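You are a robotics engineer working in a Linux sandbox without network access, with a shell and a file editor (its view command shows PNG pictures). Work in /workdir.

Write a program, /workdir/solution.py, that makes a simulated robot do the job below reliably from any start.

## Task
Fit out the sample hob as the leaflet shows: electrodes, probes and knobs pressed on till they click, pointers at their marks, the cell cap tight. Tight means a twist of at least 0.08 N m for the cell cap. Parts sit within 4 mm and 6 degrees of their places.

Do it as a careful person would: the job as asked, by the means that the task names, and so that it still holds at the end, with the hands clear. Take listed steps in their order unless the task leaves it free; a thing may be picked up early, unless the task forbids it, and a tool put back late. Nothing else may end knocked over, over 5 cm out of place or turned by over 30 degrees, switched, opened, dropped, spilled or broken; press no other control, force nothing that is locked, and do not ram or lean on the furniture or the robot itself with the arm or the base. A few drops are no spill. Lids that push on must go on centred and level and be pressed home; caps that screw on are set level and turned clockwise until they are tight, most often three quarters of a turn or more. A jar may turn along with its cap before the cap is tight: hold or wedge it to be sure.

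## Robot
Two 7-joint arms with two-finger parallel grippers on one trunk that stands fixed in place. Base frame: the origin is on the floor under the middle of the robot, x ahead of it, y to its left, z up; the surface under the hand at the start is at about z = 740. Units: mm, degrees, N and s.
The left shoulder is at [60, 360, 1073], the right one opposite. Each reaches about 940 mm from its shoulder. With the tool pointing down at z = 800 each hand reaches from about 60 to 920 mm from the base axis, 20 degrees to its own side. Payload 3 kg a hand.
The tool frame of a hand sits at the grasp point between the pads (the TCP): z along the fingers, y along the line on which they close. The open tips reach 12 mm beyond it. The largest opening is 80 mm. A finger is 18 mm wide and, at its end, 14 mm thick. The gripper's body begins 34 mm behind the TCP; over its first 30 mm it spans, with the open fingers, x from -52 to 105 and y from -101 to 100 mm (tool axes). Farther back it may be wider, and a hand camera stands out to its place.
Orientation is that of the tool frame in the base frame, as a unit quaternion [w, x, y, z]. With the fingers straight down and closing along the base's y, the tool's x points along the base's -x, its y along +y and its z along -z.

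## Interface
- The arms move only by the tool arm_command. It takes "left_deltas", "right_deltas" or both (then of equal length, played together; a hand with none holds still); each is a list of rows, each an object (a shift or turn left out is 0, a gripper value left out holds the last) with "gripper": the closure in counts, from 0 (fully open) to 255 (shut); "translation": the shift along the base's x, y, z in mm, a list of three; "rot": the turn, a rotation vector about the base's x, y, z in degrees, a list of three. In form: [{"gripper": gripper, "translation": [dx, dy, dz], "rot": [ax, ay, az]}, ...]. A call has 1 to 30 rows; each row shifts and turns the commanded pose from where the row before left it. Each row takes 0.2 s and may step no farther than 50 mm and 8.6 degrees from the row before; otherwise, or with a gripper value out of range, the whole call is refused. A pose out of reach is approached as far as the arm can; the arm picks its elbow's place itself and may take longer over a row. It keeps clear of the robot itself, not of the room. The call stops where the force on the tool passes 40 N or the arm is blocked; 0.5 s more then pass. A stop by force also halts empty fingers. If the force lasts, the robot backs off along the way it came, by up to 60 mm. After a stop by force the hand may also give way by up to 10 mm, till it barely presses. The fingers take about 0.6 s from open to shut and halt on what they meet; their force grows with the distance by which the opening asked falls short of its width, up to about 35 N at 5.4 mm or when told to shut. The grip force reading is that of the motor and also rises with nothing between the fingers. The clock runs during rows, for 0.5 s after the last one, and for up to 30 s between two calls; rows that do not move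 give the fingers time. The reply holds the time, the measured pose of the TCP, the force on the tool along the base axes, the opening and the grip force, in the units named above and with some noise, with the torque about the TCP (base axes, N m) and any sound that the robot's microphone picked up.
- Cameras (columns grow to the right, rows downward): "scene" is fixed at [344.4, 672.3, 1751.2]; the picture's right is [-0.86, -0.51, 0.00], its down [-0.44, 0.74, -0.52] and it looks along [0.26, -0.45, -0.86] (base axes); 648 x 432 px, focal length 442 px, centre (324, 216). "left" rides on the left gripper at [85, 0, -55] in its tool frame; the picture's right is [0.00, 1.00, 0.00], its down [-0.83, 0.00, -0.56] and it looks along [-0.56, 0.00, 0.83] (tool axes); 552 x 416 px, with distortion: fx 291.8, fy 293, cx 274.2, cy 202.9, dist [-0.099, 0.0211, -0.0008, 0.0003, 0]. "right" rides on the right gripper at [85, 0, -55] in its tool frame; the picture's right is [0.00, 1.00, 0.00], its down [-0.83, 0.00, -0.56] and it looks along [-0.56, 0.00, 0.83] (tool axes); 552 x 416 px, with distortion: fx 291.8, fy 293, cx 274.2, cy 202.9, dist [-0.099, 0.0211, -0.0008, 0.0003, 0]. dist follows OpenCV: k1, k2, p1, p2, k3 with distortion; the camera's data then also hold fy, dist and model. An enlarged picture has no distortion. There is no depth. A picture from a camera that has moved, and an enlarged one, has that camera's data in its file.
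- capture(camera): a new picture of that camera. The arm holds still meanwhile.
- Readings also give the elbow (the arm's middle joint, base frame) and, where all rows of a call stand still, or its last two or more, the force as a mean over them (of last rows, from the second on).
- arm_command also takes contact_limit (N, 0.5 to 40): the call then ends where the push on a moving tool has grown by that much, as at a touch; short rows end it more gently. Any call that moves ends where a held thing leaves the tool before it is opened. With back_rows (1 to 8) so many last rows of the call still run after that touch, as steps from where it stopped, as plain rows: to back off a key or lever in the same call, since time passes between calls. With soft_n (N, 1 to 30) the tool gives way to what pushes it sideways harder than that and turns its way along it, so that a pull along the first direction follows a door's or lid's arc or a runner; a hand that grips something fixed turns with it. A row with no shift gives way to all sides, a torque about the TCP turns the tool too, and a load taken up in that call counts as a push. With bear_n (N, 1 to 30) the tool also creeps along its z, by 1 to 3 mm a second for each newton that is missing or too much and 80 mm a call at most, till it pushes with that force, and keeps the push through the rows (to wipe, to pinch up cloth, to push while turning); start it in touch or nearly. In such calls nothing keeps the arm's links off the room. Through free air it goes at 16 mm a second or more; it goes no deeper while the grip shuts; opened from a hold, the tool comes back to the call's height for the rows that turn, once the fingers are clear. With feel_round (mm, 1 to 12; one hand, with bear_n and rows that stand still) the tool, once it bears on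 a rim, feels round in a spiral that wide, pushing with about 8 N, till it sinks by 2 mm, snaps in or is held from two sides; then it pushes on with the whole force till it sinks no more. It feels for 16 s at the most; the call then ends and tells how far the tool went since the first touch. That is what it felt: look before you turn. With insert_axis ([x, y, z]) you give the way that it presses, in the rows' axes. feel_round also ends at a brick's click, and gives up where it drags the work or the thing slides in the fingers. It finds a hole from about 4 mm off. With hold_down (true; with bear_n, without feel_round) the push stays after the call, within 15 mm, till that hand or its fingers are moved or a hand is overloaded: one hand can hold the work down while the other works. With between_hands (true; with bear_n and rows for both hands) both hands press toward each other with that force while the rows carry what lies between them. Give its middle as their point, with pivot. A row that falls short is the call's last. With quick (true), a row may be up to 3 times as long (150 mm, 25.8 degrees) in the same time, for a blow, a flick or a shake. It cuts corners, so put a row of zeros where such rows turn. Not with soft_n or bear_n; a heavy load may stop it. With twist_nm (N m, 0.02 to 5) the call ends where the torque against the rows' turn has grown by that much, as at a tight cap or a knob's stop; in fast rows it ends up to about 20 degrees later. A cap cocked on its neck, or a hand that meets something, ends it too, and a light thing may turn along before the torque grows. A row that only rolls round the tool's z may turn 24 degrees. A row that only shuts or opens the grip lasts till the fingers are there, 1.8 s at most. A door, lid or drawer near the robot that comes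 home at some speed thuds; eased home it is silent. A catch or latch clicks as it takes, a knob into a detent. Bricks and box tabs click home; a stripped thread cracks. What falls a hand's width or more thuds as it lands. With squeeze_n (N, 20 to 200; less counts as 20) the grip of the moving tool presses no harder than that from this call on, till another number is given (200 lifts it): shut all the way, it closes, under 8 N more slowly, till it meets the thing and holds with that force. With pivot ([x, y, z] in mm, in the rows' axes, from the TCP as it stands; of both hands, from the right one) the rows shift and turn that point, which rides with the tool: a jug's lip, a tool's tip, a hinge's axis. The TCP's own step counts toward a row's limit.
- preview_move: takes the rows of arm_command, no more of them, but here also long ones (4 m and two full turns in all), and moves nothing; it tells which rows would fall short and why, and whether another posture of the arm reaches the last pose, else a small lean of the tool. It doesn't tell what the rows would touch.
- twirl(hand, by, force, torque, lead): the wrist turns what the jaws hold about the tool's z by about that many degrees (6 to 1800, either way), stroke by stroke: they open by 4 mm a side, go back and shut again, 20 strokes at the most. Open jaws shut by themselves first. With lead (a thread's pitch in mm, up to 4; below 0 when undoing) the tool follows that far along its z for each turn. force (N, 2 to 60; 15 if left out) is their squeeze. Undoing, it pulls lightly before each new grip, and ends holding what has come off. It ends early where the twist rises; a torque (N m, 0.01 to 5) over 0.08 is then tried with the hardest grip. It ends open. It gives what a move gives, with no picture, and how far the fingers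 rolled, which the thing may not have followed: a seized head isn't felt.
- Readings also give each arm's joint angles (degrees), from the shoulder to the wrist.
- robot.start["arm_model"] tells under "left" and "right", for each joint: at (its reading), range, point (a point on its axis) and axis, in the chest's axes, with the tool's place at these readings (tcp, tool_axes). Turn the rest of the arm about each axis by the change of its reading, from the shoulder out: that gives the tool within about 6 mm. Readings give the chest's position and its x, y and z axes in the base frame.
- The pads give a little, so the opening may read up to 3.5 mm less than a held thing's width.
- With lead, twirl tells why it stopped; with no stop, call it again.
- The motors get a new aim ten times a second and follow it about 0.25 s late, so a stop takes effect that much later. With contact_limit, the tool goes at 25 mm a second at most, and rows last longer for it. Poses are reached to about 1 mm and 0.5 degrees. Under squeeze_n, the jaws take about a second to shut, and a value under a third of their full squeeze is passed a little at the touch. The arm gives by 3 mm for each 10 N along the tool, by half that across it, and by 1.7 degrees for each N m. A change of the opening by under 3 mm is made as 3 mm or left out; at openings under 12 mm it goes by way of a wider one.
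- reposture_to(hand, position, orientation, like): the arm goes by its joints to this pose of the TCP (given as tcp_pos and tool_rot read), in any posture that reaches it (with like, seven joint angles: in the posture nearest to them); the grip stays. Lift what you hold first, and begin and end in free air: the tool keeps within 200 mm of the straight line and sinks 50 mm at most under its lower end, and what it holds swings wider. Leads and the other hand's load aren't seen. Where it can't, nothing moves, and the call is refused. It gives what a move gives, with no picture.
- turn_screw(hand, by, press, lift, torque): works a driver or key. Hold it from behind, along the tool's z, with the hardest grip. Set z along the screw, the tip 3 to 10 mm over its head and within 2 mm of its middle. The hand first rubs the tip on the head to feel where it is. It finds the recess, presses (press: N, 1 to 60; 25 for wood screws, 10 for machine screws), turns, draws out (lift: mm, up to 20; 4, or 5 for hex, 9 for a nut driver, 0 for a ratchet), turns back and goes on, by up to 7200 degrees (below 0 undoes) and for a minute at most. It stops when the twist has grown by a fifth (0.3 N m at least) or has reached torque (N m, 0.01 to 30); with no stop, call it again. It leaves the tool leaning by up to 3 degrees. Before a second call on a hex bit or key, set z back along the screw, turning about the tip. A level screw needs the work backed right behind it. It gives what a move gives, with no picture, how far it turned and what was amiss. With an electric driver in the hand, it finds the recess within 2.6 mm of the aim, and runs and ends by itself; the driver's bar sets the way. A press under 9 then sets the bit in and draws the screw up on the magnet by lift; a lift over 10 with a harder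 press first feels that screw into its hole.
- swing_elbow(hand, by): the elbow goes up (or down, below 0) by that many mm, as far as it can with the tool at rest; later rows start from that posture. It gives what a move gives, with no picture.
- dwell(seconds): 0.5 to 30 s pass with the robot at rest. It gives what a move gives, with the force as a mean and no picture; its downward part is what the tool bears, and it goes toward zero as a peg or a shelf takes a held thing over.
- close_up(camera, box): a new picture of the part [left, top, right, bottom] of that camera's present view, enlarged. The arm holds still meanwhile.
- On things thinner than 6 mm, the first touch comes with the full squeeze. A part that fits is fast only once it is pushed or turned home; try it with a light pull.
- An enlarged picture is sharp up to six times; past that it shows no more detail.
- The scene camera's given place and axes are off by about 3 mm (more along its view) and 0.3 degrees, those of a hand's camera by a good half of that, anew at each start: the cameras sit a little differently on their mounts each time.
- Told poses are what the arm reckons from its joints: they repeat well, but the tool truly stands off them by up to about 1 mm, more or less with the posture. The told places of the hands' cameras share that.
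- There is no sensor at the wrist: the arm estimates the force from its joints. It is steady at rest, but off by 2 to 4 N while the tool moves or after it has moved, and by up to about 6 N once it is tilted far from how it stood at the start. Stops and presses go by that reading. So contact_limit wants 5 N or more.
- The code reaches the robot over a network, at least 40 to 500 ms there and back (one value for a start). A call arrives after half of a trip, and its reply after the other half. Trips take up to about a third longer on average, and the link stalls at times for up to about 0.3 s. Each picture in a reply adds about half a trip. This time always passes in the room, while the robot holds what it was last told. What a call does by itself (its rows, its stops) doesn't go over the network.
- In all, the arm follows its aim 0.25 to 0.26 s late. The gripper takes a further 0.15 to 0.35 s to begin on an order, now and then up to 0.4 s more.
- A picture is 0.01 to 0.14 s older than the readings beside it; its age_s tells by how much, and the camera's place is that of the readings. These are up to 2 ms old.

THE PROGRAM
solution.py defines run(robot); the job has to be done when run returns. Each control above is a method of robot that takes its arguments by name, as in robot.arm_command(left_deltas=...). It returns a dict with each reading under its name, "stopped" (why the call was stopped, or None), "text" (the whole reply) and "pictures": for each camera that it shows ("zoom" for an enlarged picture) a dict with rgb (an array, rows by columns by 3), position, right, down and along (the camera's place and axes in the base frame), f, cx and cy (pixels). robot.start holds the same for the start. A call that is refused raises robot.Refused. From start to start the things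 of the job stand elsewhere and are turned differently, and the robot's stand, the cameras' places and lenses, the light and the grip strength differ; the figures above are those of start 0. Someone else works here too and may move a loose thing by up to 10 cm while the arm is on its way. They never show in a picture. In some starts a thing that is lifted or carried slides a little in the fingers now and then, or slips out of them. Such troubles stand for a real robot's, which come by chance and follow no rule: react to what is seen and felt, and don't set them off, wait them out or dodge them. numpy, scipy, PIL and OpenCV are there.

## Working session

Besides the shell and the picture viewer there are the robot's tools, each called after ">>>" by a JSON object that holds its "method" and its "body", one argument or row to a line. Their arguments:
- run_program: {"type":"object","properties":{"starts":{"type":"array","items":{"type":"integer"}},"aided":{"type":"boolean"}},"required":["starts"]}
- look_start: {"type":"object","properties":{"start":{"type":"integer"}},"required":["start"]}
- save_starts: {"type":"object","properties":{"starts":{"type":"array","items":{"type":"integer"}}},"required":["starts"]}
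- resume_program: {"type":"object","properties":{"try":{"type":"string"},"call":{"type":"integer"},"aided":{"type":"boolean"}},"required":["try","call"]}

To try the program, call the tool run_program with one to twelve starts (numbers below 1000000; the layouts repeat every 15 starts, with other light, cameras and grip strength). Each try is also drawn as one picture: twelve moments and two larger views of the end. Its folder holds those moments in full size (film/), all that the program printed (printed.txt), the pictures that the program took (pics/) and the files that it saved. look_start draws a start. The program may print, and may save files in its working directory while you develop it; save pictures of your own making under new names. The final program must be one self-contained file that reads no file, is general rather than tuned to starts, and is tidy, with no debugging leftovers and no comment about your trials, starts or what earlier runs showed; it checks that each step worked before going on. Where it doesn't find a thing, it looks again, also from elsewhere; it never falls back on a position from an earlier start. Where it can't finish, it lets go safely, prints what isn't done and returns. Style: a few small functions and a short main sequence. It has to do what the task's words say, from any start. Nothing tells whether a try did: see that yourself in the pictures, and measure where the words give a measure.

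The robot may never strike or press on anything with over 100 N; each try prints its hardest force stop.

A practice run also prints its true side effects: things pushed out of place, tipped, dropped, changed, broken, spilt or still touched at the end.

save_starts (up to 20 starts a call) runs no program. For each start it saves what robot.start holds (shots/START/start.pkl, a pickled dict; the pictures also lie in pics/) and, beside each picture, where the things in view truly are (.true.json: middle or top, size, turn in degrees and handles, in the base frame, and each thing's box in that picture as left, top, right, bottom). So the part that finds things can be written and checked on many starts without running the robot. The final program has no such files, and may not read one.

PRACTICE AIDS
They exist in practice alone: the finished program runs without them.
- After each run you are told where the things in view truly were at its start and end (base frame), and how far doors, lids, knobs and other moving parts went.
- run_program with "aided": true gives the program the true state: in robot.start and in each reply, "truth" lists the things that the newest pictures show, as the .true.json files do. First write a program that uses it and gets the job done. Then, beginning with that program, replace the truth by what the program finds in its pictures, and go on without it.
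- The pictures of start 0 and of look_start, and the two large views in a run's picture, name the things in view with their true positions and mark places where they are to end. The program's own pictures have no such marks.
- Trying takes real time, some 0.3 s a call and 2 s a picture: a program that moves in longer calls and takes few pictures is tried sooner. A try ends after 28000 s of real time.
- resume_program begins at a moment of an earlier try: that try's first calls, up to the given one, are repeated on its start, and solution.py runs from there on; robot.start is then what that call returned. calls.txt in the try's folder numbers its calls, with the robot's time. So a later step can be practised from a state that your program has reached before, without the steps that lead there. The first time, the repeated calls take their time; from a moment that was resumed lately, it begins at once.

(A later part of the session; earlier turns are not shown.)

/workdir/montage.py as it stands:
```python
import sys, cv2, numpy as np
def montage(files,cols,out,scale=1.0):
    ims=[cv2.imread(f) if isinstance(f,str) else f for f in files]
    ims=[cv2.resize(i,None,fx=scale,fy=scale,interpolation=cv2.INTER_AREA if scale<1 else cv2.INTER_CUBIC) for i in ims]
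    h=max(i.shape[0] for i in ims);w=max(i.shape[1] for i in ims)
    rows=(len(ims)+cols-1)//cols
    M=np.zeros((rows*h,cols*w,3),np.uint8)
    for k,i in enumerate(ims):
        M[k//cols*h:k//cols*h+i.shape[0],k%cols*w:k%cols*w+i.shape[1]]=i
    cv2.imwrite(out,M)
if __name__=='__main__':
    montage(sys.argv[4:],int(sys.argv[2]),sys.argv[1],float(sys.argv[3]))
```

```bash
cd /workdir && cat src/c_arm.py src/d_bench.py
```

```text
# ------------------------------------------------------------------ the arms

TIP = 12.5
FULL_STRETCH = 717


def block(xs, ys, zs, step=12):
    """Points along the edges of a block."""
    points = grid(*(np.linspace(a, b, 2 + int(abs(b - a) / step)) for a, b in (xs, ys, zs)))
    return points[((points == points.min(0)) | (points == points.max(0))).sum(1) >= 2]


PAD = grid(span(9, 1), [0], np.arange(-5, TIP + .1, .5))
FINGER = np.vstack([block((-9, 9), (0, 14), (-5, TIP), 5), block((-10, 10), (10, 26), (-30, -20))])
PALM = np.vstack([block((-22, 22), (-103, 103), (-100, -32), 9), block((-55, -30), (-18, 18), (-82, -42)),
                  block((74, 114), (-14, 14), (-84, -46)), block((-45, 45), (-45, 45), (-150, -100), 30)])


def hand_points(pose, opening):
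    finger = FINGER + [0, opening / 2, 0]
    return np.vstack([PALM, finger, finger * [1, -1, 1]]) @ axes_of(pose).T + pose[:3]


class Arm:
    def __init__(self, robot, side):
        self.robot, self.side, self.reply = robot, side, robot.start
        self.sign = 1 if side == "left" else -1
        self.shoulder = np.array([60, 360 * self.sign, 1073])
        self.mount, self.mat, self.load = np.zeros(6), None, None
        self.aim = self.pose()

    def reading(self, name):
        return np.array(self.reply[f"{self.side}_{name}"], float)

    def pose(self):
        axes = Rotation.from_quat(np.roll(self.reading("tool_rot"), -1)).as_matrix()
        lean = polar(np.degrees(np.arccos(min(1, -axes[2, 2]))), bearing(axes[:, 2]))[:2]
        yaw = -bearing((axes_of(np.r_[0, 0, 0, 0, lean]).T @ axes)[:, 0])
        return self.unwound(np.r_[self.reading("tcp_pos"), yaw, lean])

    def wrist_turn(self, pose):
        """How far the last joint stands from the middle of its range in that pose."""
        return wrap(pose[3] - bearing(pose[:3] - self.shoulder) + 45 * self.sign)

    def unwound(self, pose):
        yaw = self.wrist_turn(pose) + bearing(pose[:3] - self.shoulder) - 45 * self.sign
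        return np.r_[pose[:3], yaw, pose[4:]]

    def stretch(self, pose):
        """The distance from the shoulder to the wrist in that pose."""
        along = axes_of(pose)[:, 2]
        way = pose[:3] - 207 * along - self.shoulder
        return np.hypot(way @ along, np.linalg.norm(np.cross(way, along)) - 88)

    def play(self, rows, **guard):
        self.reply = self.robot.arm_command(**{f"{self.side}_deltas": rows}, **guard)
        return self.reply["stopped"]

    def go(self, *poses, step=45, rest=0, opening=None, **guard):
        """Moves through the poses.  Returns whether a touch ended the move."""
        path = [self.aim]
        for pose in map(self.unwound, poses):
            change = pose - path[-1]
            count = max(np.linalg.norm(change[:3]) / step, np.linalg.norm(change[3:]) / 8)
            path += list(np.linspace(path[-1], pose, int(np.ceil(count - .01)) + 1)[1:])
        path += [path[-1]] * rest
        for first in range(0, len(path) - 1, 30):
            leg = path[first:first + 31]
            rows = [{"translation": (b - a)[:3].tolist(),
                     "rot": Rotation.from_matrix(axes_of(b) @ axes_of(a).T).as_rotvec(True).tolist()}
                    for a, b in zip(leg, leg[1:])]
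            if opening is not None:
                rows[0]["gripper"] = round(255 * (1 - opening / 80))
            stopped = self.play(rows, **guard)
            self.aim = self.pose() if stopped else leg[-1]
            if stopped and "as much as was asked" in stopped:
                way = leg[-1] - leg[0]
                self.aim = leg[0] + way * ((self.aim - leg[0])[:3] @ way[:3]) / (way[:3] @ way[:3])
                return True
            if stopped:
                raise Setback(stopped)
        return False

    def feel_to(self, pose, force=6, step=10):
        return self.go(pose, step=step, contact_limit=force)

    def grip(self, opening):
        if self.play([{"gripper": round(255 * (1 - opening / 80))}]):
            self.aim = self.pose()
        return float(self.reading("opening"))

    def look(self, points=None):
        """A picture of the hand's camera; with points, an enlarged one that holds them."""
        if points is None:
            picture = self.robot.capture(camera=self.side)["pictures"][self.side]
        else:
            box = self.box_round(points)
            picture = self.robot.close_up(camera=self.side, box=box)["pictures"]["zoom"]
        view = View(picture, self.pose(), float(self.reading("opening")), self.mount, self.mat)
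        self.mat = view.mat
        return view

    def box_round(self, points):
        camera, pose = self.robot.start["pictures"][self.side], self.pose()
        size = np.array(camera["rgb"].shape[1::-1])
        q = ((points - pose[:3]) @ axes_of(pose) - CAMERA_AT) @ CAMERA_AXES.T
        uv = q[:, :2] / np.maximum(q[:, 2:], 20) * camera["f"] + [camera["cx"], camera["cy"]]
        half = size / 2 * np.clip((np.ptp(uv, axis=0) / size).max(), .2, .999)
        middle = np.clip((uv.min(0) + uv.max(0)) / 2, half + .1, size - half - .1)
        return np.r_[middle - half, middle + half].tolist()


def camera_pose(point, distance, heading, tilt, spin):
    """The pose from which the hand's camera has point in its middle."""
    return pose_at(point, heading, tilt, spin, CAMERA_AT + distance * CAMERA_AXES[2])


# ------------------------------------------------------------------ the bench

TABLE, HOB_HEIGHT = 740, 58


@dataclass
class Hold:
    """How a shape is gripped: at radius from its axis and between the heights low and high,
    across width, with the hand's heading turned by turn from the way to that spot."""
    radius: float
    low: float
    high: float
    width: float
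    turn: float = 0
    tilts: tuple = (0,)
    gap: float = 12
    release: float = 9


STEEP = (0, 10, 15, 20, 25, 30, 35, 40, 45)
HOLDS = {
    PROBE: Hold(0, 22, 36, 11, tilts=STEEP[:5]),
    ELECTRODE: Hold(0, 22, 36, 11, tilts=STEEP[:5]),
    CENTRE_CAP: Hold(0, 3, 15, 28, tilts=STEEP),
    PAN: Hold(68.6, 4.5, 14, 3, turn=90, gap=16, release=11),
    CROWN: Hold(0, 19.7, 26, 66, tilts=STEEP, gap=14, release=12),
    RING: Hold(39.5, 5, 13, 11, turn=90, release=6),
    SUPPORT: Hold(54, 44, 58, 6, turn=180, tilts=STEEP, gap=20, release=14),
    CELL: Hold(0, 39.5, 48, 14),
    CELL_CAP: Hold(0, 9, 26, 32, tilts=STEEP),
    SEAL: Hold(0, .8, 6, 44, gap=14, release=8),
    KNOB: Hold(0, 5, 21, 36),
}


@dataclass(eq=False)
class Thing:
    shape: Shape
    place: np.ndarray
    yaw: float = 0

    def bands(self):
        """Its upward faces as rows of x, y, inner radius, outer radius and height."""
        shape, (x, y, z) = self.shape, self.place
        faces = zip(shape.profile, np.roll(shape.profile, -1, 0))
        rows = [(x, y, b[0], a[0], z + max(a[1], b[1])) for a, b in faces if b[0] < a[0]]
        for (radius, height), turn in product(shape.marks, range(0, 360, shape.period or 360)):
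            rows.append((*(self.place + polar(radius, self.yaw + turn))[:2], 0, 4, z + height))
        return rows

    def outline(self, margin=0):
        """Rings of points round its foot and its top."""
        heights = [0, self.shape.height] + [z for _, z in self.shape.marks]
        return self.place + np.vstack([polar(self.shape.radius + margin, np.arange(0, 360, 15), z)
                                       for z in (0, max(heights))])


@dataclass(eq=False)
class Part(Thing):
    """A loose thing.  Its seat lies at offset from a fixture, in the hob's axes."""
    arm: Arm = None
    fixture: Thing = None
    offset: tuple = (0, 0, 0)
    seat_yaw: float = 0
    seated: bool = False

    @property
    def seat(self):
        return self.fixture.place + rotation([0, 0, self.fixture.yaw]) @ self.offset

    def __str__(self):
        return f"{self.shape.name} ({self.arm.side} hand)"


@dataclass
class Block:
    """A level block; middle lies on its top."""
    middle: np.ndarray
    yaw: float
    half: tuple

    def point(self, x, y, z=0):
        return self.middle + rotation([0, 0, self.yaw]) @ [x, y, z]

    def covers(self, points, margin):
        local = (points - self.middle) @ rotation([0, 0, self.yaw])
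        return (abs(local[:, :2]) < np.add(self.half, margin)).all(1)


@dataclass
class Bench:
    """What is known of the work place."""
    arms: list
    hob: Block = None
    rack: Block = None
    things: list = field(default_factory=list)

    @property
    def table(self):
        return self.hob.middle[2] - HOB_HEIGHT

    def parts(self, *shapes):
        return [thing for thing in self.things if thing.shape in shapes]

    def relief(self, without=()):
        """A function that gives the height of what stands within a margin of some points."""
        x, y, inner, outer, top = np.array(
            [band for thing in self.things if thing not in without for band in thing.bands()]).T

        def heights(points, margin):
            away = np.hypot(points[:, :1] - x, points[:, 1:2] - y)
            tops = np.where((away > inner - margin) & (away < outer + margin), top, self.table).max(1)
            for solid in (self.hob, self.rack):
                tops = np.maximum(tops, solid.middle[2] * solid.covers(points, margin))
            return tops
        return heights


# ------------------------------------------------------------------ planning

def pose_cost(arm, pose, opening, relief):
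    """How awkward a pose is: infinite out of reach or where the hand would touch something."""
    stretch = arm.stretch(pose)
    if stretch > FULL_STRETCH or abs(arm.wrist_turn(pose)) > 148:
        return np.inf
    cost, points = 1.5 * max(0, stretch - 698), hand_points(pose, opening)
    for margin, price in ((10, 3), (5, 8), (3, 15), (2, 15), (1, np.inf)):
        points = points[points[:, 2] < relief(points, margin) + .3]
        if not len(points):
            break
        cost += price
    return cost


@dataclass
class Grasp:
    """A way of holding a part.  Short tells how far the pads stay short of its axis."""
    hold: Hold
    tilt: float
    spin: float
    short: float = 0
    gap: float = 0

    def __post_init__(self):
        pad = PAD @ axes_of(pose_at((0, 0, 0), 0, self.tilt, self.spin)).T
        self.height = self.hold.low - pad[:, 2].min()
        self.lead = pad[pad[:, 2] + self.height < self.hold.high, 0].mean() + self.short

    def pose(self, place, direction):
        heading = direction + self.hold.turn
        point = place + polar(self.hold.radius, direction, self.height) - polar(self.lead, heading)
        return pose_at(point, heading, self.tilt, self.spin)


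@dataclass
class Plan:
    cost: float
    grasp: Grasp
    take: float
    leave: float


def plan_move(bench, part, goal, without=()):
    """The handiest grasp for taking a part to goal, and its directions at both ends."""
    arm, hold, relief = part.arm, HOLDS[part.shape], bench.relief((part, *without))
    turns = np.arange(0, 360, 15)
    period = part.shape.period or 15
    allowed = (turns[:, None] - turns) % period == 0
    if hold.radius:
        allowed &= turns % period == 0
    best = Plan(np.inf, None, 0, 0)
    for short, gap, tilt, spin in product((0, 3, 6), (hold.gap, 5), hold.tilts, (180, 0)):
        price = 6 * short + 20 * (gap < hold.gap) + (tilt / 3 if spin else tilt)
        if price > best.cost or short and hold.radius:
            continue
        grasp = Grasp(hold, tilt, spin, short, gap)
        takes = [arm.unwound(grasp.pose(part.place, part.yaw + t)) for t in turns]
        leaves = [arm.unwound(grasp.pose(goal + [0, 0, 3], part.seat_yaw + t)) for t in turns]
        take = [pose_cost(arm, pose, hold.width + gap, relief) + abs(pose[3] - arm.aim[3]) / 60
                for pose in takes]
        if min(take) + price > best.cost or np.isinf(min(take)):
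            continue
        leave = [pose_cost(arm, pose, hold.width + hold.release, relief) for pose in leaves]
        swing = abs(np.subtract.outer(np.array(takes)[:, 3], np.array(leaves)[:, 3])) / 60
        costs = np.where(allowed, np.add.outer(take, leave) + swing, np.inf) + price
        i, j = np.unravel_index(costs.argmin(), costs.shape)
        if costs[i, j] < best.cost:
            best = Plan(costs[i, j], grasp, part.yaw + turns[i], part.seat_yaw + turns[j])
    return best


@dataclass
class Load:
    """A part in the hand, with its place and axes in the tool's frame."""
    part: Part
    place: np.ndarray
    axes: np.ndarray

    def at(self, pose):
        return pose[:3] + axes_of(pose) @ self.place, axes_of(pose) @ self.axes


def headroom(bench, arm, pose, margin):
    """How far the hand and its load stand above what lies within margin of them."""
    points = np.vstack([hand_points(pose, opening) for opening in (20, 80)])
    if arm.load:
        place, axes = arm.load.at(pose)
        radius = arm.load.part.shape.radius
        disc = np.vstack([polar(radius * share, np.arange(0, 360, 20)) for share in (.3, .7, 1)])
        points = np.vstack([points, place + disc @ axes.T])
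    relief = bench.relief([arm.load.part] if arm.load else [])
    return (points[:, 2] - relief(points, margin)).min()


def travel(bench, arm, pose, **options):
    """Takes the hand up, over everything in between, and down to pose."""
    start, pose = arm.aim, arm.unwound(pose)
    level = max(p[2] + 18 - headroom(bench, arm, p, 18) for p in np.linspace(start, pose, 24))
    arm.go(raised(start, max(0, level - start[2])), raised(pose, max(0, level - pose[2])), pose,
           **options)


def park(bench, arm):
    home = np.r_[480, 450 * arm.sign, 1000, arm.aim[3:]]
    if np.linalg.norm(home - arm.aim) > 10:
        home[3] += np.clip(arm.wrist_turn(home), -120, 120) - arm.wrist_turn(home)
        travel(bench, arm, home) if bench.hob else arm.go(home)


def call_up(bench, arm):
    """Takes the other arm out of this one's way."""
    for other in bench.arms:
        if other is not arm and other.aim[2] < 990 or other is not arm and abs(other.aim[1]) < 440:
            park(bench, other)
```

```bash
cd /workdir && cat src/e_find.py src/f_job.py src/z_dev.py
```

```text
# ------------------------------------------------------------------ finding things

def overview(bench, arm, x, y):
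    """A picture straight down on (x, y) from high above."""
    call_up(bench, arm)
    pose = camera_pose((x, y, TABLE), 470, 0, 34, 180)
    pose[3] = arm.unwound(pose)[3]
    pose[3] += np.clip(arm.wrist_turn(pose), -145, 145) - arm.wrist_turn(pose)
    if bench.hob:
        travel(bench, arm, pose, rest=2, opening=80)
    else:
        arm.go(pose, rest=2, opening=80)
    return arm.look()


def find_hob(view):
    """The hob, from the dark floors of its two burners."""
    turn = np.arange(0, 360, 20)
    pattern = polar(29, turn), np.vstack([polar(48, turn), polar(60, turn)])
    places = grid(np.arange(500, 1000, 4), np.arange(-350, 550, 4), [TABLE + HOB_HEIGHT + 4])
    scores = match_colour(view, "dark", pattern, places)
    first, _ = peak(scores, places, 12)
    second, score = peak(scores * (abs(np.linalg.norm(places - first, axis=1) - 244) < 15), places, 12)
    if score < .4:
        raise Setback("can't see the hob")
    yaw = wrap(bearing(first - second) + 90, 180)
    return Block((first + second) / 2 - polar(35, yaw, 4), yaw, (125, 215))


def find_rack(view, hob):
    """The rack, a light strip on the mat."""
    places = grid(np.arange(500, 1000, 4), np.arange(-350, 550, 4), [TABLE + 4])
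    places = places[~hob.covers(places, 15)]
    strip = grid([-15, 15], span(120, 20), [0])
    sides, ends = grid([-26, 26], span(120, 20), [0]), grid(span(14, 2), [-130, 130], [0])
    found = []
    for yaw in hob.yaw + span(20, 2.5):
        turned = [points @ rotation([0, 0, yaw]).T for points in (strip, np.vstack([sides, ends]))]
        found.append((*peak(match_colour(view, "light", turned, places), places, 15), yaw))
    scores = np.array([score for _, score, _ in found])
    if scores.max() < .6:
        raise Setback("can't see the rack")
    yaw = peak(scores, np.array([[yaw] for *_, yaw in found]), 8)[0][0]
    return Block(found[scores.argmax()][0], yaw, (20, 125))


def search(bench, part, view, around=None, within=np.inf):
    """Looks in a view for a part that stands on the table or on the hob."""
    shape = part.shape
    places = grid(np.arange(500, 1000, 4), np.arange(-620, 820, 4), [bench.table])
    places = places[np.linalg.norm((places - view.eye)[:, :2], axis=1) < 420]
    places = places[~bench.hob.covers(places, .6 * shape.radius)]
    if around is not None:
        places = places[np.linalg.norm((places - around)[:, :2], axis=1) < within]
    for other in bench.parts(shape):
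        if other is not part and other.place is not None:
            places = places[np.linalg.norm((places - other.place)[:, :2], axis=1) > shape.radius]
    place, score = peak(match_colour(view, shape.colour, colour_pattern(shape), places), places, 12)
    if score < (.6 if shape is SUPPORT else .77):
        raise Setback(f"can't see the {part}")
    part.place = place
    if shape.marks:
        try:
            part.yaw = mark_angle(view, shape, place)
        except Setback:
            part.yaw = part.seat_yaw


def look_for(bench, part, views=()):
    """Searches the views for a part, then new ones from several places."""
    arm = part.arm
    spots = product((660, 780, 580), 100 + arm.sign * np.array([390, 200, 520]))
    for view in chain(views, (overview(bench, arm, x, y) for x, y in spots)):
        with suppress(Setback):
            return search(bench, part, view)
    raise Setback(f"can't find the {part}")


def measure(view, shape, guess, reach, freedom, axes=np.eye(3)):
    """Fits a shape that stands within reach (x, y and z) of guess."""
    step = max(.6, max(reach) / 8)
    places = guess + grid(span(reach[0], step), span(reach[1], step), span(reach[2], 1.5 * step))
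    place, _ = peak(match_edges(view, shape, places, .6 * step, axes), places, 2.5 * step)
    return fit_shape([view], shape, place, freedom, 1 + step)


def calibrate(bench, arm, burner, fittings):
    """Measures the hob's height by touch, and the burner and the camera's mount from three
    sides; then the fittings in the front row."""
    hob, heading = bench.hob, bearing(burner.place - arm.shoulder)
    call_up(bench, arm)
    views = []
    for spin, tilt in ((180, 22), (90, 20), (0, 15)):
        travel(bench, arm, camera_pose(burner.place + [0, 0, 12], 190, heading, tilt, -arm.sign * spin), rest=2)
        views.append(arm.look(burner.outline(14)))
    spot = pose_at(hob.point(-35, 122 * arm.sign, TIP), heading)
    travel(bench, arm, raised(spot, 15), opening=30)
    if not arm.feel_to(raised(spot, -12), step=3):
        raise Setback("didn't feel the hob's top")
    hob.middle[2] = burner.place[2] = arm.pose()[2] - TIP
    rough = measure(views[0], BURNER, burner.place, (10, 10, 0), (5, 5, 5, 0, 0))
    fit = fit_shape(views, BURNER, np.r_[rough.place[:2], hob.middle[2]],
                    (5, 5, 0, 0, 0, 1.5, 1.5, 2, .15, .15, .15), 4)
    if fit.quality < .45:
        raise Setback("can't measure the burner")
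    burner.place, arm.mount = fit.place, fit.mount
    middle = np.mean([fitting.place for fitting in fittings], 0)
    travel(bench, arm, camera_pose(middle, 190, 0, 0, 0), rest=2, opening=80)
    view = arm.look(np.vstack([fitting.outline(20) for fitting in fittings]))
    for fitting in fittings:
        fit = measure(view, fitting.shape, np.r_[fitting.place[:2], hob.middle[2]], (8, 8, 0), (3, 3, 0, 0, 0))
        if fit.quality < .4:
            raise Setback(f"can't measure the {fitting.shape.name}")
        fitting.place = fit.place
    return views[0]


def copper_first(view, places):
    """The indices of places, those that show the most copper first."""
    around = np.vstack([polar(4.3, np.arange(0, 360, 30), z) for z in (0, -4)])
    return np.argsort(-view.sample(view.colour("copper"), np.array(places)[:, None] + around).mean(1))


def survey(robot):
    """Finds the hob, its fittings and all the parts."""
    left, right = arms = [Arm(robot, side) for side in ("left", "right")]
    bench = Bench(arms)
    wide = {right: overview(bench, right, 660, -290), left: overview(bench, left, 660, 490)}
    middle = overview(bench, left, 660, 100)
    bench.hob = hob = find_hob(middle)
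    bench.rack = rack = find_rack(middle, hob)
    neck = Thing(NECK, hob.point(-90, 0), hob.yaw)
    cell = Part(CELL, rack.point(0, 0), 0, left, neck, (0, 0, -26))
    loose = [Part(CELL_CAP, None, 0, left, neck, (0, 0, 11))]
    bench.things += [neck, cell] + [Thing(HOLDER, rack.point(0, y)) for y in (-95, -50, 0, 50, 95)]
    fittings = {}
    for arm in arms:
        burner = Thing(BURNER, hob.point(35, 122 * arm.sign), hob.yaw)
        shaft = Thing(SHAFT, hob.point(-90, 75 * arm.sign), hob.yaw)
        fittings[arm] = burner, [shaft, neck] if arm is left else [shaft]
        slots = [rack.point(0, y * arm.sign, 2) for y in (50, 95)]
        order = copper_first(middle, np.add(slots, [0, 0, 34]))
        bench.things += [burner, shaft] + [Part(shape, slots[i], 0, arm, burner)
                                           for shape, i in zip((PROBE, ELECTRODE), order)]
        loose += [Part(shape, None, 0, arm, fixture, (0, 0, z), hob.yaw + yaw)
                  for shape, fixture, z, yaw in (
                      (CENTRE_CAP, burner, 22, 0), (PAN, burner, 0, 0), (CROWN, burner, 5, 0),
                      (RING, burner, 24, 0), (SUPPORT, burner, 0, 45), (SEAL, shaft, 0, 0),
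                      (KNOB, shaft, 7.5, 0))]
    for part in loose:
        look_for(bench, part, [wide[part.arm], middle])
        bench.things.append(part)
    for arm in reversed(arms):
        view = calibrate(bench, arm, *fittings[arm])
        rods = [part for part in bench.parts(PROBE, ELECTRODE) if part.arm is arm]
        offsets = [(-21.5, 0, 2), (21.5, 0, 2)]
        sockets = [fittings[arm][0].place + polar(x, hob.yaw, 11) for x, _, _ in offsets]
        for rod, i in zip(rods, copper_first(view, sockets)):
            rod.offset = offsets[i]
    return bench


# ------------------------------------------------------------------ handling a part

def locate(part, view):
    """Measures a part that stands near its known place."""
    shape, place = part.shape, part.place
    if shape not in (PROBE, ELECTRODE, CELL):
        places = place + grid(span(20, 2), span(20, 2), [0])
        place, score = peak(match_colour(view, shape.colour, colour_pattern(shape), places), places, 10)
        if score < .5:
            raise Setback(f"the {part} isn't where it was")
    fit = measure(view, shape, place, (7, 7, 0), (3, 3, 0, 0, 0))
    if fit.quality < .3:
        raise Setback(f"can't measure the {part}")
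    part.place = fit.place
    if shape.marks:
        part.yaw = mark_angle(view, shape, fit.place)


def look_from(bench, arm, pose, thing, margin, **options):
    """Backs the hand off from a pose at a thing, and takes a picture of that."""
    pose = shifted(pose, -75 * axes_of(pose)[:, 2])
    travel(bench, arm, raised(pose, max(0, 20 - headroom(bench, arm, pose, 18))), rest=2, **options)
    return arm.look(thing.outline(margin))


def approach(bench, part, goal):
    """Takes the open hand over a part and measures it.  Returns the plan for moving it."""
    arm, hold = part.arm, HOLDS[part.shape]
    call_up(bench, arm)
    measured = False
    for _ in range(6):
        plan, before = plan_move(bench, part, goal), part.place
        if not plan.grasp:
            raise Setback(f"no room or reach for gripping the {part}")
        if measured:
            return plan
        view = look_from(bench, arm, plan.grasp.pose(part.place, plan.take), part, 16, opening=80)
        try:
            locate(part, view)
            measured = np.linalg.norm(part.place - before) < 10
        except Setback:
            look_for(bench, part)
    raise Setback(f"can't pin down the {part}")


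def pick_up(bench, part, plan):
    arm, hold = part.arm, plan.grasp.hold
    pose = plan.grasp.pose(part.place, plan.take)
    rise = part.outline()[:, 2].max() - part.place[2] - hold.low + 8
    high = raised(pose, max(rise, 15 - headroom(bench, arm, pose, 10)))
    arm.go(raised(high, max(0, arm.aim[2] - high[2] - 30)), raised(pose, rise), opening=hold.width + plan.grasp.gap)
    arm.feel_to(pose, 6 if arm.stretch(pose) < 705 else 14)
    if arm.pose()[2] > pose[2] + 2.5:
        raise Setback(f"the fingers met something above the {part}")
    opening = arm.grip(0)
    if not max(1, hold.width - 7) < opening < hold.width + 3:
        raise Setback(f"the grip on the {part} is {opening:.0f} mm wide")
    pose[2] = arm.pose()[2]
    arm.load = Load(part, (part.place - pose[:3]) @ axes_of(pose), axes_of(pose).T)
    arm.go(raised(arm.aim, 20), step=10)


def measure_load(arm):
    """Measures how the part sits in the hand."""
    load, pose = arm.load, arm.pose()
    place, axes = load.at(pose)
    view = arm.look(Thing(load.part.shape, place).outline(10))
    fit = measure(view, load.part.shape, place, (3, 3, 3), (2, 2, 2, 1, 1))
    note("HELD", load.part, fit.place - place, Rotation.from_matrix(fit.axes).as_rotvec(True), fit.quality)


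def set_down(bench, part, plan, goal):
    """Lowers the part in the hand onto goal.  Returns how far above that it stopped."""
    arm = part.arm
    pose = plan.grasp.pose(goal, plan.leave)
    pose = shifted(pose, goal - arm.load.at(pose)[0])
    travel(bench, arm, raised(pose, 7 - headroom(bench, arm, pose, 3)), rest=2)
    measure_load(arm)
    arm.feel_to(raised(pose, -3))
    return arm.pose()[2] - pose[2]


def let_go(part, place):
    arm, hold = part.arm, HOLDS[part.shape]
    arm.grip(hold.width + hold.release)
    arm.load, part.place = None, place
    arm.go(raised(arm.aim, 30), step=15)


def check_seat(bench, part, pose):
    view = look_from(bench, part.arm, pose, part, 10, opening=80)
    fit = measure(view, part.shape, part.seat, (3, 3, 3), (2, 2, 2, 1, 1))
    note("SEAT", part, fit.place - part.seat, Rotation.from_matrix(fit.axes).as_rotvec(True), fit.quality)


def fit_part(bench, part):
    arm = part.arm
    plan = approach(bench, part, part.seat)
    note("PLAN", part, part.place, part.yaw, plan.cost, plan.grasp.tilt, plan.grasp.spin, plan.grasp.short, plan.take, plan.leave)
    pick_up(bench, part, plan)
    above = set_down(bench, part, plan, part.seat)
    note("DOWN", part, above, arm.reading("opening"))
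    if part.shape in (PROBE, ELECTRODE, KNOB):
        arm.feel_to(raised(arm.aim, -above - 8), 30, 2)
        if "snap" not in arm.reply["text"]:
            note("NO CLICK")
    pose = arm.aim
    let_go(part, part.seat)
    part.yaw = part.seat_yaw
    check_seat(bench, part, pose)
    part.seated = True


def push_into_reach(bench, cap, cell):
    """Where the hand can't get at the cap behind the hob, pushes it out along the hob's
    back with the end of the cell, and stands the cell back in the rack."""
    arm, home = cell.arm, cell.place
    goal = bench.hob.point(163, 320, -HOB_HEIGHT)

    def awkward():
        return plan_move(bench, cap, cap.seat, bench.parts(SUPPORT)).cost > 45
    note("CAP", cap.place, plan_move(bench, cap, cap.seat, bench.parts(SUPPORT)).cost)
    if not awkward():
        return
    plan = approach(bench, cell, home)
    pick_up(bench, cell, plan)
    home = cell.place
    over = pose_at(cap.place + [0, -20, 75], 0, 28, 180, arm.load.place)
    travel(bench, arm, over, rest=2)
    for _ in range(9):
        locate(cap, arm.look(cap.outline(20)))
        way = (goal - cap.place) * [1, 1, 0]
        length = np.linalg.norm(way)
        note("CAP", cap.place, plan_move(bench, cap, cap.seat, bench.parts(SUPPORT)).cost)
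        if length < 10 or not awkward():
            break
        way /= length
        relief = bench.relief([cap, cell])
        strokes = [[pose_at(cap.place + way * along + [2, 0, z], heading, tilt, 180, arm.load.place)
                    for along in (-28, min(length, 32) - 23)]
                   for z, heading, tilt in product((8, 11), (10, 0, -10), range(12, 40, 2))]
        costs = [sum(pose_cost(arm, pose, 14, relief) for pose in stroke) for stroke in strokes]
        note("PUSH", min(costs), strokes[np.argmin(costs)][0])
        if np.isinf(min(costs)):
            raise Setback("can't get behind the cell cap")
        start, end = strokes[np.argmin(costs)]
        if arm.aim[2] > start[2] + 20:
            travel(bench, arm, raised(start, 35))
            arm.feel_to(start, 10)
        else:
            arm.go(start, step=10, rest=1)
        arm.go(end, shifted(end, -6 * way), step=6, rest=2)
        cap.place = cap.place + way * min(length, 32)
    arm.go(raised(arm.aim, 60), step=20)
    above = set_down(bench, cell, plan, home)
    note("DOWN", cell, above)
    let_go(cell, home)


def screw_on(bench, cap):
    arm = cap.arm
    pose = Grasp(Hold(0, 14, 26, 32), 0, 0).pose(cap.place, 0)
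    travel(bench, arm, raised(pose, 25), opening=48)
    arm.feel_to(pose)
    arm.grip(0)
    for _ in range(3):
        arm.reply = arm.robot.twirl(hand=arm.side, by=720, force=20, torque=.15, lead=2)
        arm.aim = arm.pose()
        note("TWIRL", arm.aim, arm.reply["stopped"])
        if arm.reply["stopped"]:
            break
    pose = arm.aim
    arm.go(raised(arm.aim, 30), step=15)
    check_seat(bench, cap, pose)


def run(robot):
    bench = survey(robot)
    steps = [(PROBE, ELECTRODE), (CENTRE_CAP, PAN), (CROWN,), (RING,), (SUPPORT,), (CELL,),
             (CELL_CAP,), (SEAL,), (KNOB,)]
    try:
        push_into_reach(bench, *bench.parts(CELL_CAP), *bench.parts(CELL))
    except Setback as trouble:
        note("SETBACK", "push", trouble)
    arm = bench.arms[0]
    for shapes in steps:
        for part in sorted(bench.parts(*shapes), key=lambda part: part.arm is not arm):
            arm = part.arm
            try:
                fit_part(bench, part)
                if part.shape is CELL_CAP:
                    screw_on(bench, part)
            except Setback as trouble:
                note("SETBACK", part, trouble)
                for a in bench.arms:
                    if a.aim[2] < 990:
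                        a.look()
                        if a.load is None or a.reading("opening") < 1:
                            a.grip(min(80, a.reading("opening") + 10))
                        a.load = None
                        a.go(raised(a.aim, 100), opening=None, rest=2)
                        a.look()
                if part.shape in (PROBE, ELECTRODE) and 0:
                    return
    for arm in bench.arms:
        park(bench, arm)


import pickle, re, traceback
np.set_printoptions(precision=1, suppress=True, linewidth=200)
LOG = open("log.txt", "w"); STATE = {"n": 0, "reply": None}
def note(*a):
    t = STATE.get("t", 0)
    print(f"{t:.0f}s c{STATE.get('c',0)} p{STATE['n']}", *[round(float(x), 2) if isinstance(x, (float, np.floating)) else x for x in a], file=LOG, flush=True)
class Spy:
    def __init__(s, robot): s.r = robot; s.start = robot.start; s.Refused = robot.Refused
    def __getattr__(s, name):
        def call(**k):
            r = getattr(s.r, name)(**k); STATE["reply"] = r; STATE["t"] = r.get("time_s", STATE.get("t", 0)); STATE["c"] = STATE.get("c", 0) + 1
            for l in r["text"].split("\n") if "time_s" in r else ():
                if l.strip() and not re.match(r"(time_s|left_|right_|chest|left joints|right joints)", l) and "as much as was asked" not in l: note("  !", l[:200])
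            return r
        return call
_init = View.__init__
def _view(s, picture, pose, opening, mount, mat=None):
    _init(s, picture, pose, opening, mount, mat); STATE["n"] += 1; s.n = STATE["n"]
    pickle.dump(dict(picture, pose=pose, opening=opening, mount=mount, mat=s.mat, truth=STATE["reply"].get("truth")), open(f"v{s.n}.pkl", "wb"))
View.__init__ = _view
_fit = fit_shape
FITS = []
def fit_shape(views, shape, place, freedom, *a, **k):
    f = _fit(views, shape, place, freedom, *a, **k)
    FITS.append(dict(views=[v.n for v in views], shape=shape.name, guess=place, freedom=freedom, place=f.place, axes=f.axes, mount=f.mount, q=f.quality))
    pickle.dump(FITS, open("fits.pkl", "wb"))
    if shape.name in ("burner", "neck", "shaft") and freedom[2] == 0: note("FIT", shape.name, f.place, f.mount.round(2).tolist(), f.quality)
    return f
_run = run
def run(robot):
    spy = Spy(robot)
    if "truth" in robot.start: spy.close_up(camera="scene", box=[0, 0, 30, 20])
    try: _run(spy)
    except Exception: note(traceback.format_exc()); print("CRASH")
    finally:
        if "truth" in robot.start:
            for box in ([0, 0, 648, 432],):
                note("END", [(t["name"], t["centre"], t["yaw"], t["tilt"]) for t in STATE["reply"].get("truth", [])])
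```

```bash
cd /workdir && cat dev.py sub.py mock.py; ls runs | tail -20; cat runs/014_start3/log.txt | cut -c1-220
```

```text
import pickle,numpy as np,cv2,json,glob,time
exec(open('src/a_head.py').read()+open('src/b_vision.py').read())
from montage import montage
np.set_printoptions(precision=2,suppress=True,linewidth=200)
def tool_from(pic):
    U,_,Vt=np.linalg.svd(np.array([pic['right'],pic['down'],pic['along']],float));M=(U@Vt).T@CAMERA_AXES
    a=M[:,2];h=np.hypot(*a[:2]);lean=a[:2]*np.degrees(np.arctan2(h,-a[2]))/max(h,1e-9)
    Y=axes_of(np.r_[0,0,0,0,lean]).T@M
    return np.r_[np.array(pic['position'])-M@CAMERA_AT,-np.degrees(np.arctan2(Y[1,0],Y[0,0])),lean]
def load(f,m=np.zeros(6),mat=None):
    p=pickle.load(open(f,'rb'))
    return View(p,p.get('pose',tool_from(p)),float(p.get('opening',80)),m,mat)
def draw(v,items,scale=1.5):
    im=cv2.resize(np.clip(v.rgb[...,::-1],0,255).astype(np.uint8),None,fx=scale,fy=scale,interpolation=cv2.INTER_CUBIC)
    for it in items:
        shape,place=it[:2];ax=it[2] if len(it)>2 else np.eye(3)
        pts,_=visible_rims(v,shape,place,ax)
        for u in (v.project(place+pts@ax.T)+.5)*scale-.5: cv2.circle(im,(int(round(u[0])),int(round(u[1]))),1,(255,0,255),-1)
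    return im
def sub(f,*pairs):
    s=open(f).read()
    for a,b in zip(pairs[::2],pairs[1::2]):
        assert s.count(a)==1,(f,a,s.count(a)); s=s.replace(a,b)
    open(f,'w').write(s)
import pickle,json,sys,time,glob
src=''.join(open(f).read() for f in sorted(glob.glob('src/[a-f]_*.py')))
exec(src)
np.set_printoptions(precision=0,suppress=True,linewidth=200)
VERB=len(sys.argv)>1
def note(*a):
    if a[0] in('PLAN',): OUT.append(f"{a[1].shape.name.split()[-1]}{a[1].arm.side[0]} c{a[4]:.0f} t{a[5]}{'f' if a[6] else 'n'}{a[7] or ''} {wrap(a[8]):.0f}>{wrap(a[9]):.0f}")
    elif a[0] in ('SETBACK','CAP','PUSH'): OUT.append(' '.join(str(round(x) if isinstance(x,float) and np.isfinite(x) else x) for x in a))
class Mock:
    def __init__(s,start):
        s.start=start;s.st={k:v for k,v in start.items() if k!='pictures'};s.t=0;s.calls=0;s.width=0
    def arm_command(s,**k):
        side='left' if 'left_deltas' in k else 'right';s.calls+=1;s.t+=.7
        for r in k[side+'_deltas']:
            t=np.array(r.get('translation',[0,0,0]));w=np.array(r.get('rot',[0,0,0]))
            assert np.linalg.norm(t)<=50 and np.linalg.norm(w)<=8.6,(t,w)
            s.t+=max(.2,np.linalg.norm(t)/25 if 'contact_limit' in k else 0)+(1 if len(r)==1 else 0)
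            s.st[side+'_tcp_pos']=np.array(s.st[side+'_tcp_pos'])+t
            R=Rotation.from_rotvec(w,degrees=True)*Rotation.from_quat(np.roll(s.st[side+'_tool_rot'],-1));s.st[side+'_tool_rot']=np.roll(R.as_quat(),1)
            if 'gripper' in r: s.st[side+'_opening']=max(s.width,80*(1-r['gripper']/255))
        return dict(s.st,stopped=None,text='snap')
    def twirl(s,**k): return dict(s.st,stopped='the twist at the wrist rose',text='')
CAPS=[(944,345),(937,292),(950,295),(939,315),(939,380),(934,404),(940,393),(933,398),(944,413),(948,301),(937,300),(941,396),(938,284),(946,403),(955,429)]
NAMES={'centre cap':CENTRE_CAP,'drip pan':PAN,'burner crown':CROWN,'flame ring':RING,'pan support':SUPPORT,'knob seal':SEAL,'pointer knob':KNOB}
def survey(robot):
    left,right=arms=[Arm(robot,s) for s in('left','right')]
    b=Bench(arms,Block(np.array([775,100,798.]),0,(125,215)),Block(np.array([588,100,744.]),0,(20,125)))
    hob=b.hob;neck=Thing(NECK,hob.point(-90,0))
    b.things+=[neck,Part(CELL,np.array([588,100,744.]),0,left,neck,(0,0,-26)),Part(CELL_CAP,np.r_[CAPS[S],740.],0,left,neck,(0,0,11))]
    b.things+=[Thing(HOLDER,b.rack.point(0,y)) for y in (-95,-50,0,50,95)]
    T=json.load(open(f'shots/{S}/pics/000_scene.true.json'))['things']+[dict(name='pointer knob',centre=[600,-135,0],yaw=-80)]
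    for arm in arms:
        burner=Thing(BURNER,hob.point(35,122*arm.sign));shaft=Thing(SHAFT,hob.point(-90,75*arm.sign))
        b.things+=[burner,shaft,Part(PROBE,np.array([588,100+50*arm.sign,746.]),0,arm,burner,(-21.5,0,2)),Part(ELECTRODE,np.array([588,100+95*arm.sign,746.]),0,arm,burner,(21.5,0,2))]
        for sh,fx,z,yaw in((CENTRE_CAP,burner,22,0),(PAN,burner,0,0),(CROWN,burner,5,0),(RING,burner,24,0),(SUPPORT,burner,0,45),(SEAL,shaft,0,0),(KNOB,shaft,7.5,0)):
            t=[t for t in T if NAMES.get(t['name']) is sh and (t['centre'][1]-100)*arm.sign>0][0]
            b.things.append(Part(sh,np.r_[t['centre'][:2],740.],t['yaw']+90+yaw,arm,fx,(0,0,z),yaw))
        park(b,arm)
    return b
Arm.look=lambda s,p=None:None
def locate(*a): pass
def measure_load(*a): pass
def measure(view,shape,guess,*a): return Fit(guess,np.eye(3),np.zeros(6),1)
_pu=pick_up
def pick_up(bench,part,plan):
    R.width=plan.grasp.hold.width;_pu(bench,part,plan);R.width=0
for S in map(int,sys.argv[1:]) if VERB else range(15):
    OUT=[];R=Mock(pickle.load(open(f'shots/{S}/start.pkl','rb')));t=time.time()
    run(R)
    print(S,f'robot {R.t:.0f}s calls {R.calls} cpu {time.time()-t:.0f}s',' | '.join(o for o in OUT if VERB or o.startswith(('SET','CAP','PUSH','crown','supp')) or int(o.split()[1][1:])>16))
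004_start0
005_start0
006_start0
007_start0
008_start0
009_start0
010_start1
010_start13
010_start3
010_start7
011_start0
011_start3
011_start4
011_start8
013_start12
013_start13
013_start3
014_start12
014_start13
014_start3
39s c18 p6 FIT burner [810.9 -21.1 798.1] [0.2, -1.16, -5.09, 0.5, 0.2, -0.04] 0.61
41s c20 p7 FIT shaft [685.7  25.9 798.1] [0.0, 0.0, 0.0, 0.0, 0.0, 0.0] 0.59
59s c29 p10 FIT burner [810.4 222.8 798.5] [0.16, 1.57, 0.83, 0.05, 0.03, 0.2] 0.65
61s c31 p11 FIT shaft [685.4 175.7 798.5] [0.0, 0.0, 0.0, 0.0, 0.0, 0.0] 0.77
61s c31 p11 FIT neck [685.5 100.5 798.5] [0.0, 0.0, 0.0, 0.0, 0.0, 0.0] 0.62
61s c31 p11 CAP [938.5 314.2 740. ] inf
76s c39 p13 CAP [937.9 315.1 740. ] inf
76s c39 p13 PUSH 38.8 [917.4 287.2 798.4 180.   24.    0. ]
83s c43 p14 CAP [941.  342.6 740. ] inf
83s c43 p14 PUSH 24.69 [919.5 314.6 797.6 180.   26.    0. ]
88s c46 p15 CAP [944.  370.5 740. ] 36.97
96s c49 p16 HELD cell (left hand) [ 0.9  0.6 -0. ] [ 0.5 -0.4  0. ] 0.9
98s c50 p16 DOWN cell (left hand) 0.2
111s c58 p19 PLAN flame probe (left hand) [921.8 377.9 740.5] 0 68.58 20 180 6 0 0
116s c61 p19 SETBACK flame probe (left hand) the grip on the flame probe (left hand) is 0 mm wide
122s c67 p22 PLAN electrode (left hand) [588.6 195.9 746. ] 0 3.0 0 180 0 0 0
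130s c73 p23 HELD electrode (left hand) [1.1 1.2 0.6] [1.6 0.  0. ] 0.62
132s c74 p23 DOWN electrode (left hand) 5.8 9.9
134s c75 p23 NO CLICK
138s c79 p24 SEAT electrode (left hand) [0.  0.4 0.7] [-0.  -0.3  0. ] 0.66
146s c82 p25 PLAN flame probe (right hand) [588.4  50.8 746. ] 0 8.58 10 180 0 345 0
157s c88 p26 HELD flame probe (right hand) [-2.5  0.1  1.5] [-0.7  0.5  0. ] 0.32
158s c89 p26 DOWN flame probe (right hand) 4.1 9.9
160s c90 p26   ! heard: snap
164s c94 p27 SEAT flame probe (right hand) [-0.9  0.6 -2.2] [1.3 2.6 0. ] 0.73
167s c96 p28 PLAN electrode (right hand) [589.    5.5 746. ] 0 9.67 20 180 0 0 0
175s c102 p29 HELD electrode (right hand) [-2.2 -0.6 -1.6] [-1.8  1.9  0. ] 0.57
176s c103 p29 DOWN electrode (right hand) 1.1 9.9
178s c104 p29 NO CLICK
182s c108 p30 SEAT electrode (right hand) [-0.  -0.2  1.6] [0.  1.2 0. ] 0.79
185s c110 p31 PLAN centre cap (right hand) [603.2 -58.7 740. ] 0 12.67 20 180 0 30 29.92
194s c116 p32 HELD centre cap (right hand) [ 0.6 -0.2  0.4] [0.3 0.  0. ] 0.85
196s c117 p32 DOWN centre cap (right hand) 0.2 26.9
200s c121 p33 SEAT centre cap (right hand) [ 0.9 -0.5  0.5] [0.  0.1 0. ] 0.83
203s c123 p34 PLAN drip pan (right hand) [ 625.4 -244.3  740. ] 0 3.0 0 180 0 255 254.92
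211s c129 p35 HELD drip pan (right hand) [ 0.7 -0.3 -0.6] [-1.4  0.6  0. ] 0.69
214s c130 p35 DOWN drip pan (right hand) 0.3 3.7
218s c134 p36 SEAT drip pan (right hand) [ 0.2 -1.4  0.8] [0.2 0.2 0. ] 0.64
226s c137 p37 PLAN centre cap (left hand) [599.6 278.1 740. ] 0 31.5 25 0 0 315 329.92
235s c143 p38 HELD centre cap (left hand) [-0.9  0.4  0.9] [-0.2 -0.3  0. ] 0.98
237s c144 p38 DOWN centre cap (left hand) 11.4 27.2
241s c148 p39 SEAT centre cap (left hand) [-2.2 -3.4  2.2] [-1.1 -3.2  0. ] 0.26
244s c150 p40 PLAN drip pan (left hand) [623.2 444.2 740. ] 0 3.0 0 0 0 240 239.92
252s c156 p41 HELD drip pan (left hand) [-0.1 -0.7 -0.8] [-0.9  0.7  0. ] 0.76
256s c157 p41 DOWN drip pan (left hand) 0.7 4.4
260s c161 p42 SEAT drip pan (left hand) [-0.1  0.3  0.1] [ 0.1 -0.2  0. ] 0.7
265s c163 p43 PLAN crown (left hand) [901.4 622.5 740. ] 0 23.72 45 180 0 15 14.92
274s c169 p44 HELD crown (left hand) [1.7 0.5 1.3] [-0.3 -0.   0. ] 0.76
277s c170 p44 DOWN crown (left hand) 5.8 64.3
280s c174 p45 SEAT crown (left hand) [-0.1  0.8  0.4] [-0.1  0.2  0. ] 0.8
287s c177 p46 PLAN crown (right hand) [ 875.5 -422.7  740. ] 0 5.0 15 180 0 345 344.92
296s c183 p47 HELD crown (right hand) [1.  0.4 1.2] [0.2 0.  0. ] 0.68
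299s c184 p47 DOWN crown (right hand) -0.1 64.9
303s c188 p48 SEAT crown (right hand) [ 0.1 -0.4  0.5] [0.1 0.2 0. ] 0.74
306s c190 p49 PLAN flame ring (right hand) [ 705.4 -409.2  740. ] 0 20.69 0 180 0 240 239.92
316s c196 p50 HELD flame ring (right hand) [ 1.8 -0.6  0.4] [-0.4  0.4  0. ] 0.8
318s c197 p50 DOWN flame ring (right hand) 2.0 10.9
321s c201 p51 SEAT flame ring (right hand) [ 0.2 -1.  -0.2] [0.5 0.2 0. ] 0.72
327s c204 p52 PLAN flame ring (left hand) [688.5 625.3 740. ] 0 11.25 0 180 0 285 269.92
336s c210 p53 HELD flame ring (left hand) [-0.  -0.5  0.5] [-0.3 -0.1  0. ] 0.82
338s c211 p53 DOWN flame ring (left hand) 5.8 11.9
342s c215 p54 SEAT flame ring (left hand) [-1.3 -4.3  4.1] [ 6.  -1.3  0. ] 0.78
344s c217 p55 PLAN pan support (left hand) [820.9 429.  740. ] -44.46 0.01 0 180 0 225.54 224.92
352s c223 p56 HELD pan support (left hand) [-1.7 -0.5 -2.8] [-0.   0.1  0. ] 0.34
354s c224 p56 DOWN pan support (left hand) 32.1 5.4
358s c228 p57 SEAT pan support (left hand) [ 1.8  0.7 -1. ] [-4.3  6.8  0. ] 0.71
365s c231 p58 PLAN pan support (right hand) [ 845.8 -230.2  740. ] 43.35 0.03 0 0 0 223.35 224.92
373s c236 p58   ! stopped in row 10 (right hand): the held thing left the tool; the commanded pose is now the measured one
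373s c236 p58 SETBACK pan support (right hand) stopped in row 10 (right hand): the held thing left the tool; the commanded pose is now the measured one
383s c243 p61 PLAN cell (left hand) [588.3 100.  744. ] 0 0.0 0 180 0 45 45
390s c249 p62 HELD cell (left hand) [0.8 3.2 0.8] [0.8 1.4 0. ] 0.99
393s c250 p62 DOWN cell (left hand) -0.7 12.9
397s c254 p63 SEAT cell (left hand) [-1.2 -1.  -1.1] [-1.1  0.6  0. ] 0.75
400s c256 p64 PLAN cell cap (left hand) [943.8 370.5 740. ] 0 39.46 40 180 0 15 15
403s c258 p64 SETBACK cell cap (left hand) the fingers met something above the cell cap (left hand)
409s c264 p67 PLAN knob seal (left hand) [568.7 589.8 740. ] 0 0.0 0 180 0 15 14.92
418s c270 p68 HELD knob seal (left hand) [-4.6 -1.2 -3.7] [-4.3  4.6  0. ] 0.64
420s c271 p68 DOWN knob seal (left hand) 19.6 38.8
423s c275 p69 SEAT knob seal (left hand) [-4.9  0.3 -4.9] [-0.7  4.5  0. ] 0.12
428s c278 p70 PLAN knob seal (right hand) [ 588.3 -373.8  740. ] 0 0.0 0 180 0 225 224.92
437s c284 p71 HELD knob seal (right hand) [ 6.9  6.  -7.2] [ 3.3 -7.6  0. ] 0.52
439s c285 p71 DOWN knob seal (right hand) 20.2 40.8
442s c289 p72 SEAT knob seal (right hand) [-0.1 -1.1  0.4] [ 0.  -0.3  0. ] 0.54
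444s c291 p73 PLAN knob (right hand) [ 611.  -121.1  740. ] -8.31 0.17 0 0 0 36.69 44.92
453s c297 p74 HELD knob (right hand) [-0.5 -0.9  0.3] [0.1 0.2 0. ] 0.91
455s c298 p74 DOWN knob (right hand) 0.8 35.4
457s c299 p74 NO CLICK
461s c303 p75 SEAT knob (right hand) [0.2 0.3 0.6] [-0. -0.  0.] 0.83
467s c306 p76 PLAN knob (left hand) [594.7 329.1 740. ] 0.28 0.01 0 180 0 15.28 14.92
475s c312 p77 HELD knob (left hand) [2.8 1.7 0.8] [ 1.4 -1.8  0. ] 0.93
477s c313 p77 DOWN knob (left hand) 26.3 35.0
480s c314 p77 NO CLICK
484s c318 p78 SEAT knob (left hand) [1.7 0.6 3.6] [ 2.9 -2.9  0. ] 0.27
486s c319 p78 END [('drip pan', [809.0, 221.0, 805.0], -101.0, 0), ('burner crown', [810.0, 222.0, 816.0], -61.0, 0), ('flame ring', [809.0, 216.0, 833.0], -94.0, 6), ('centre cap', [808.0, 220.0, 834.0], -85.0, 25), ('p
```

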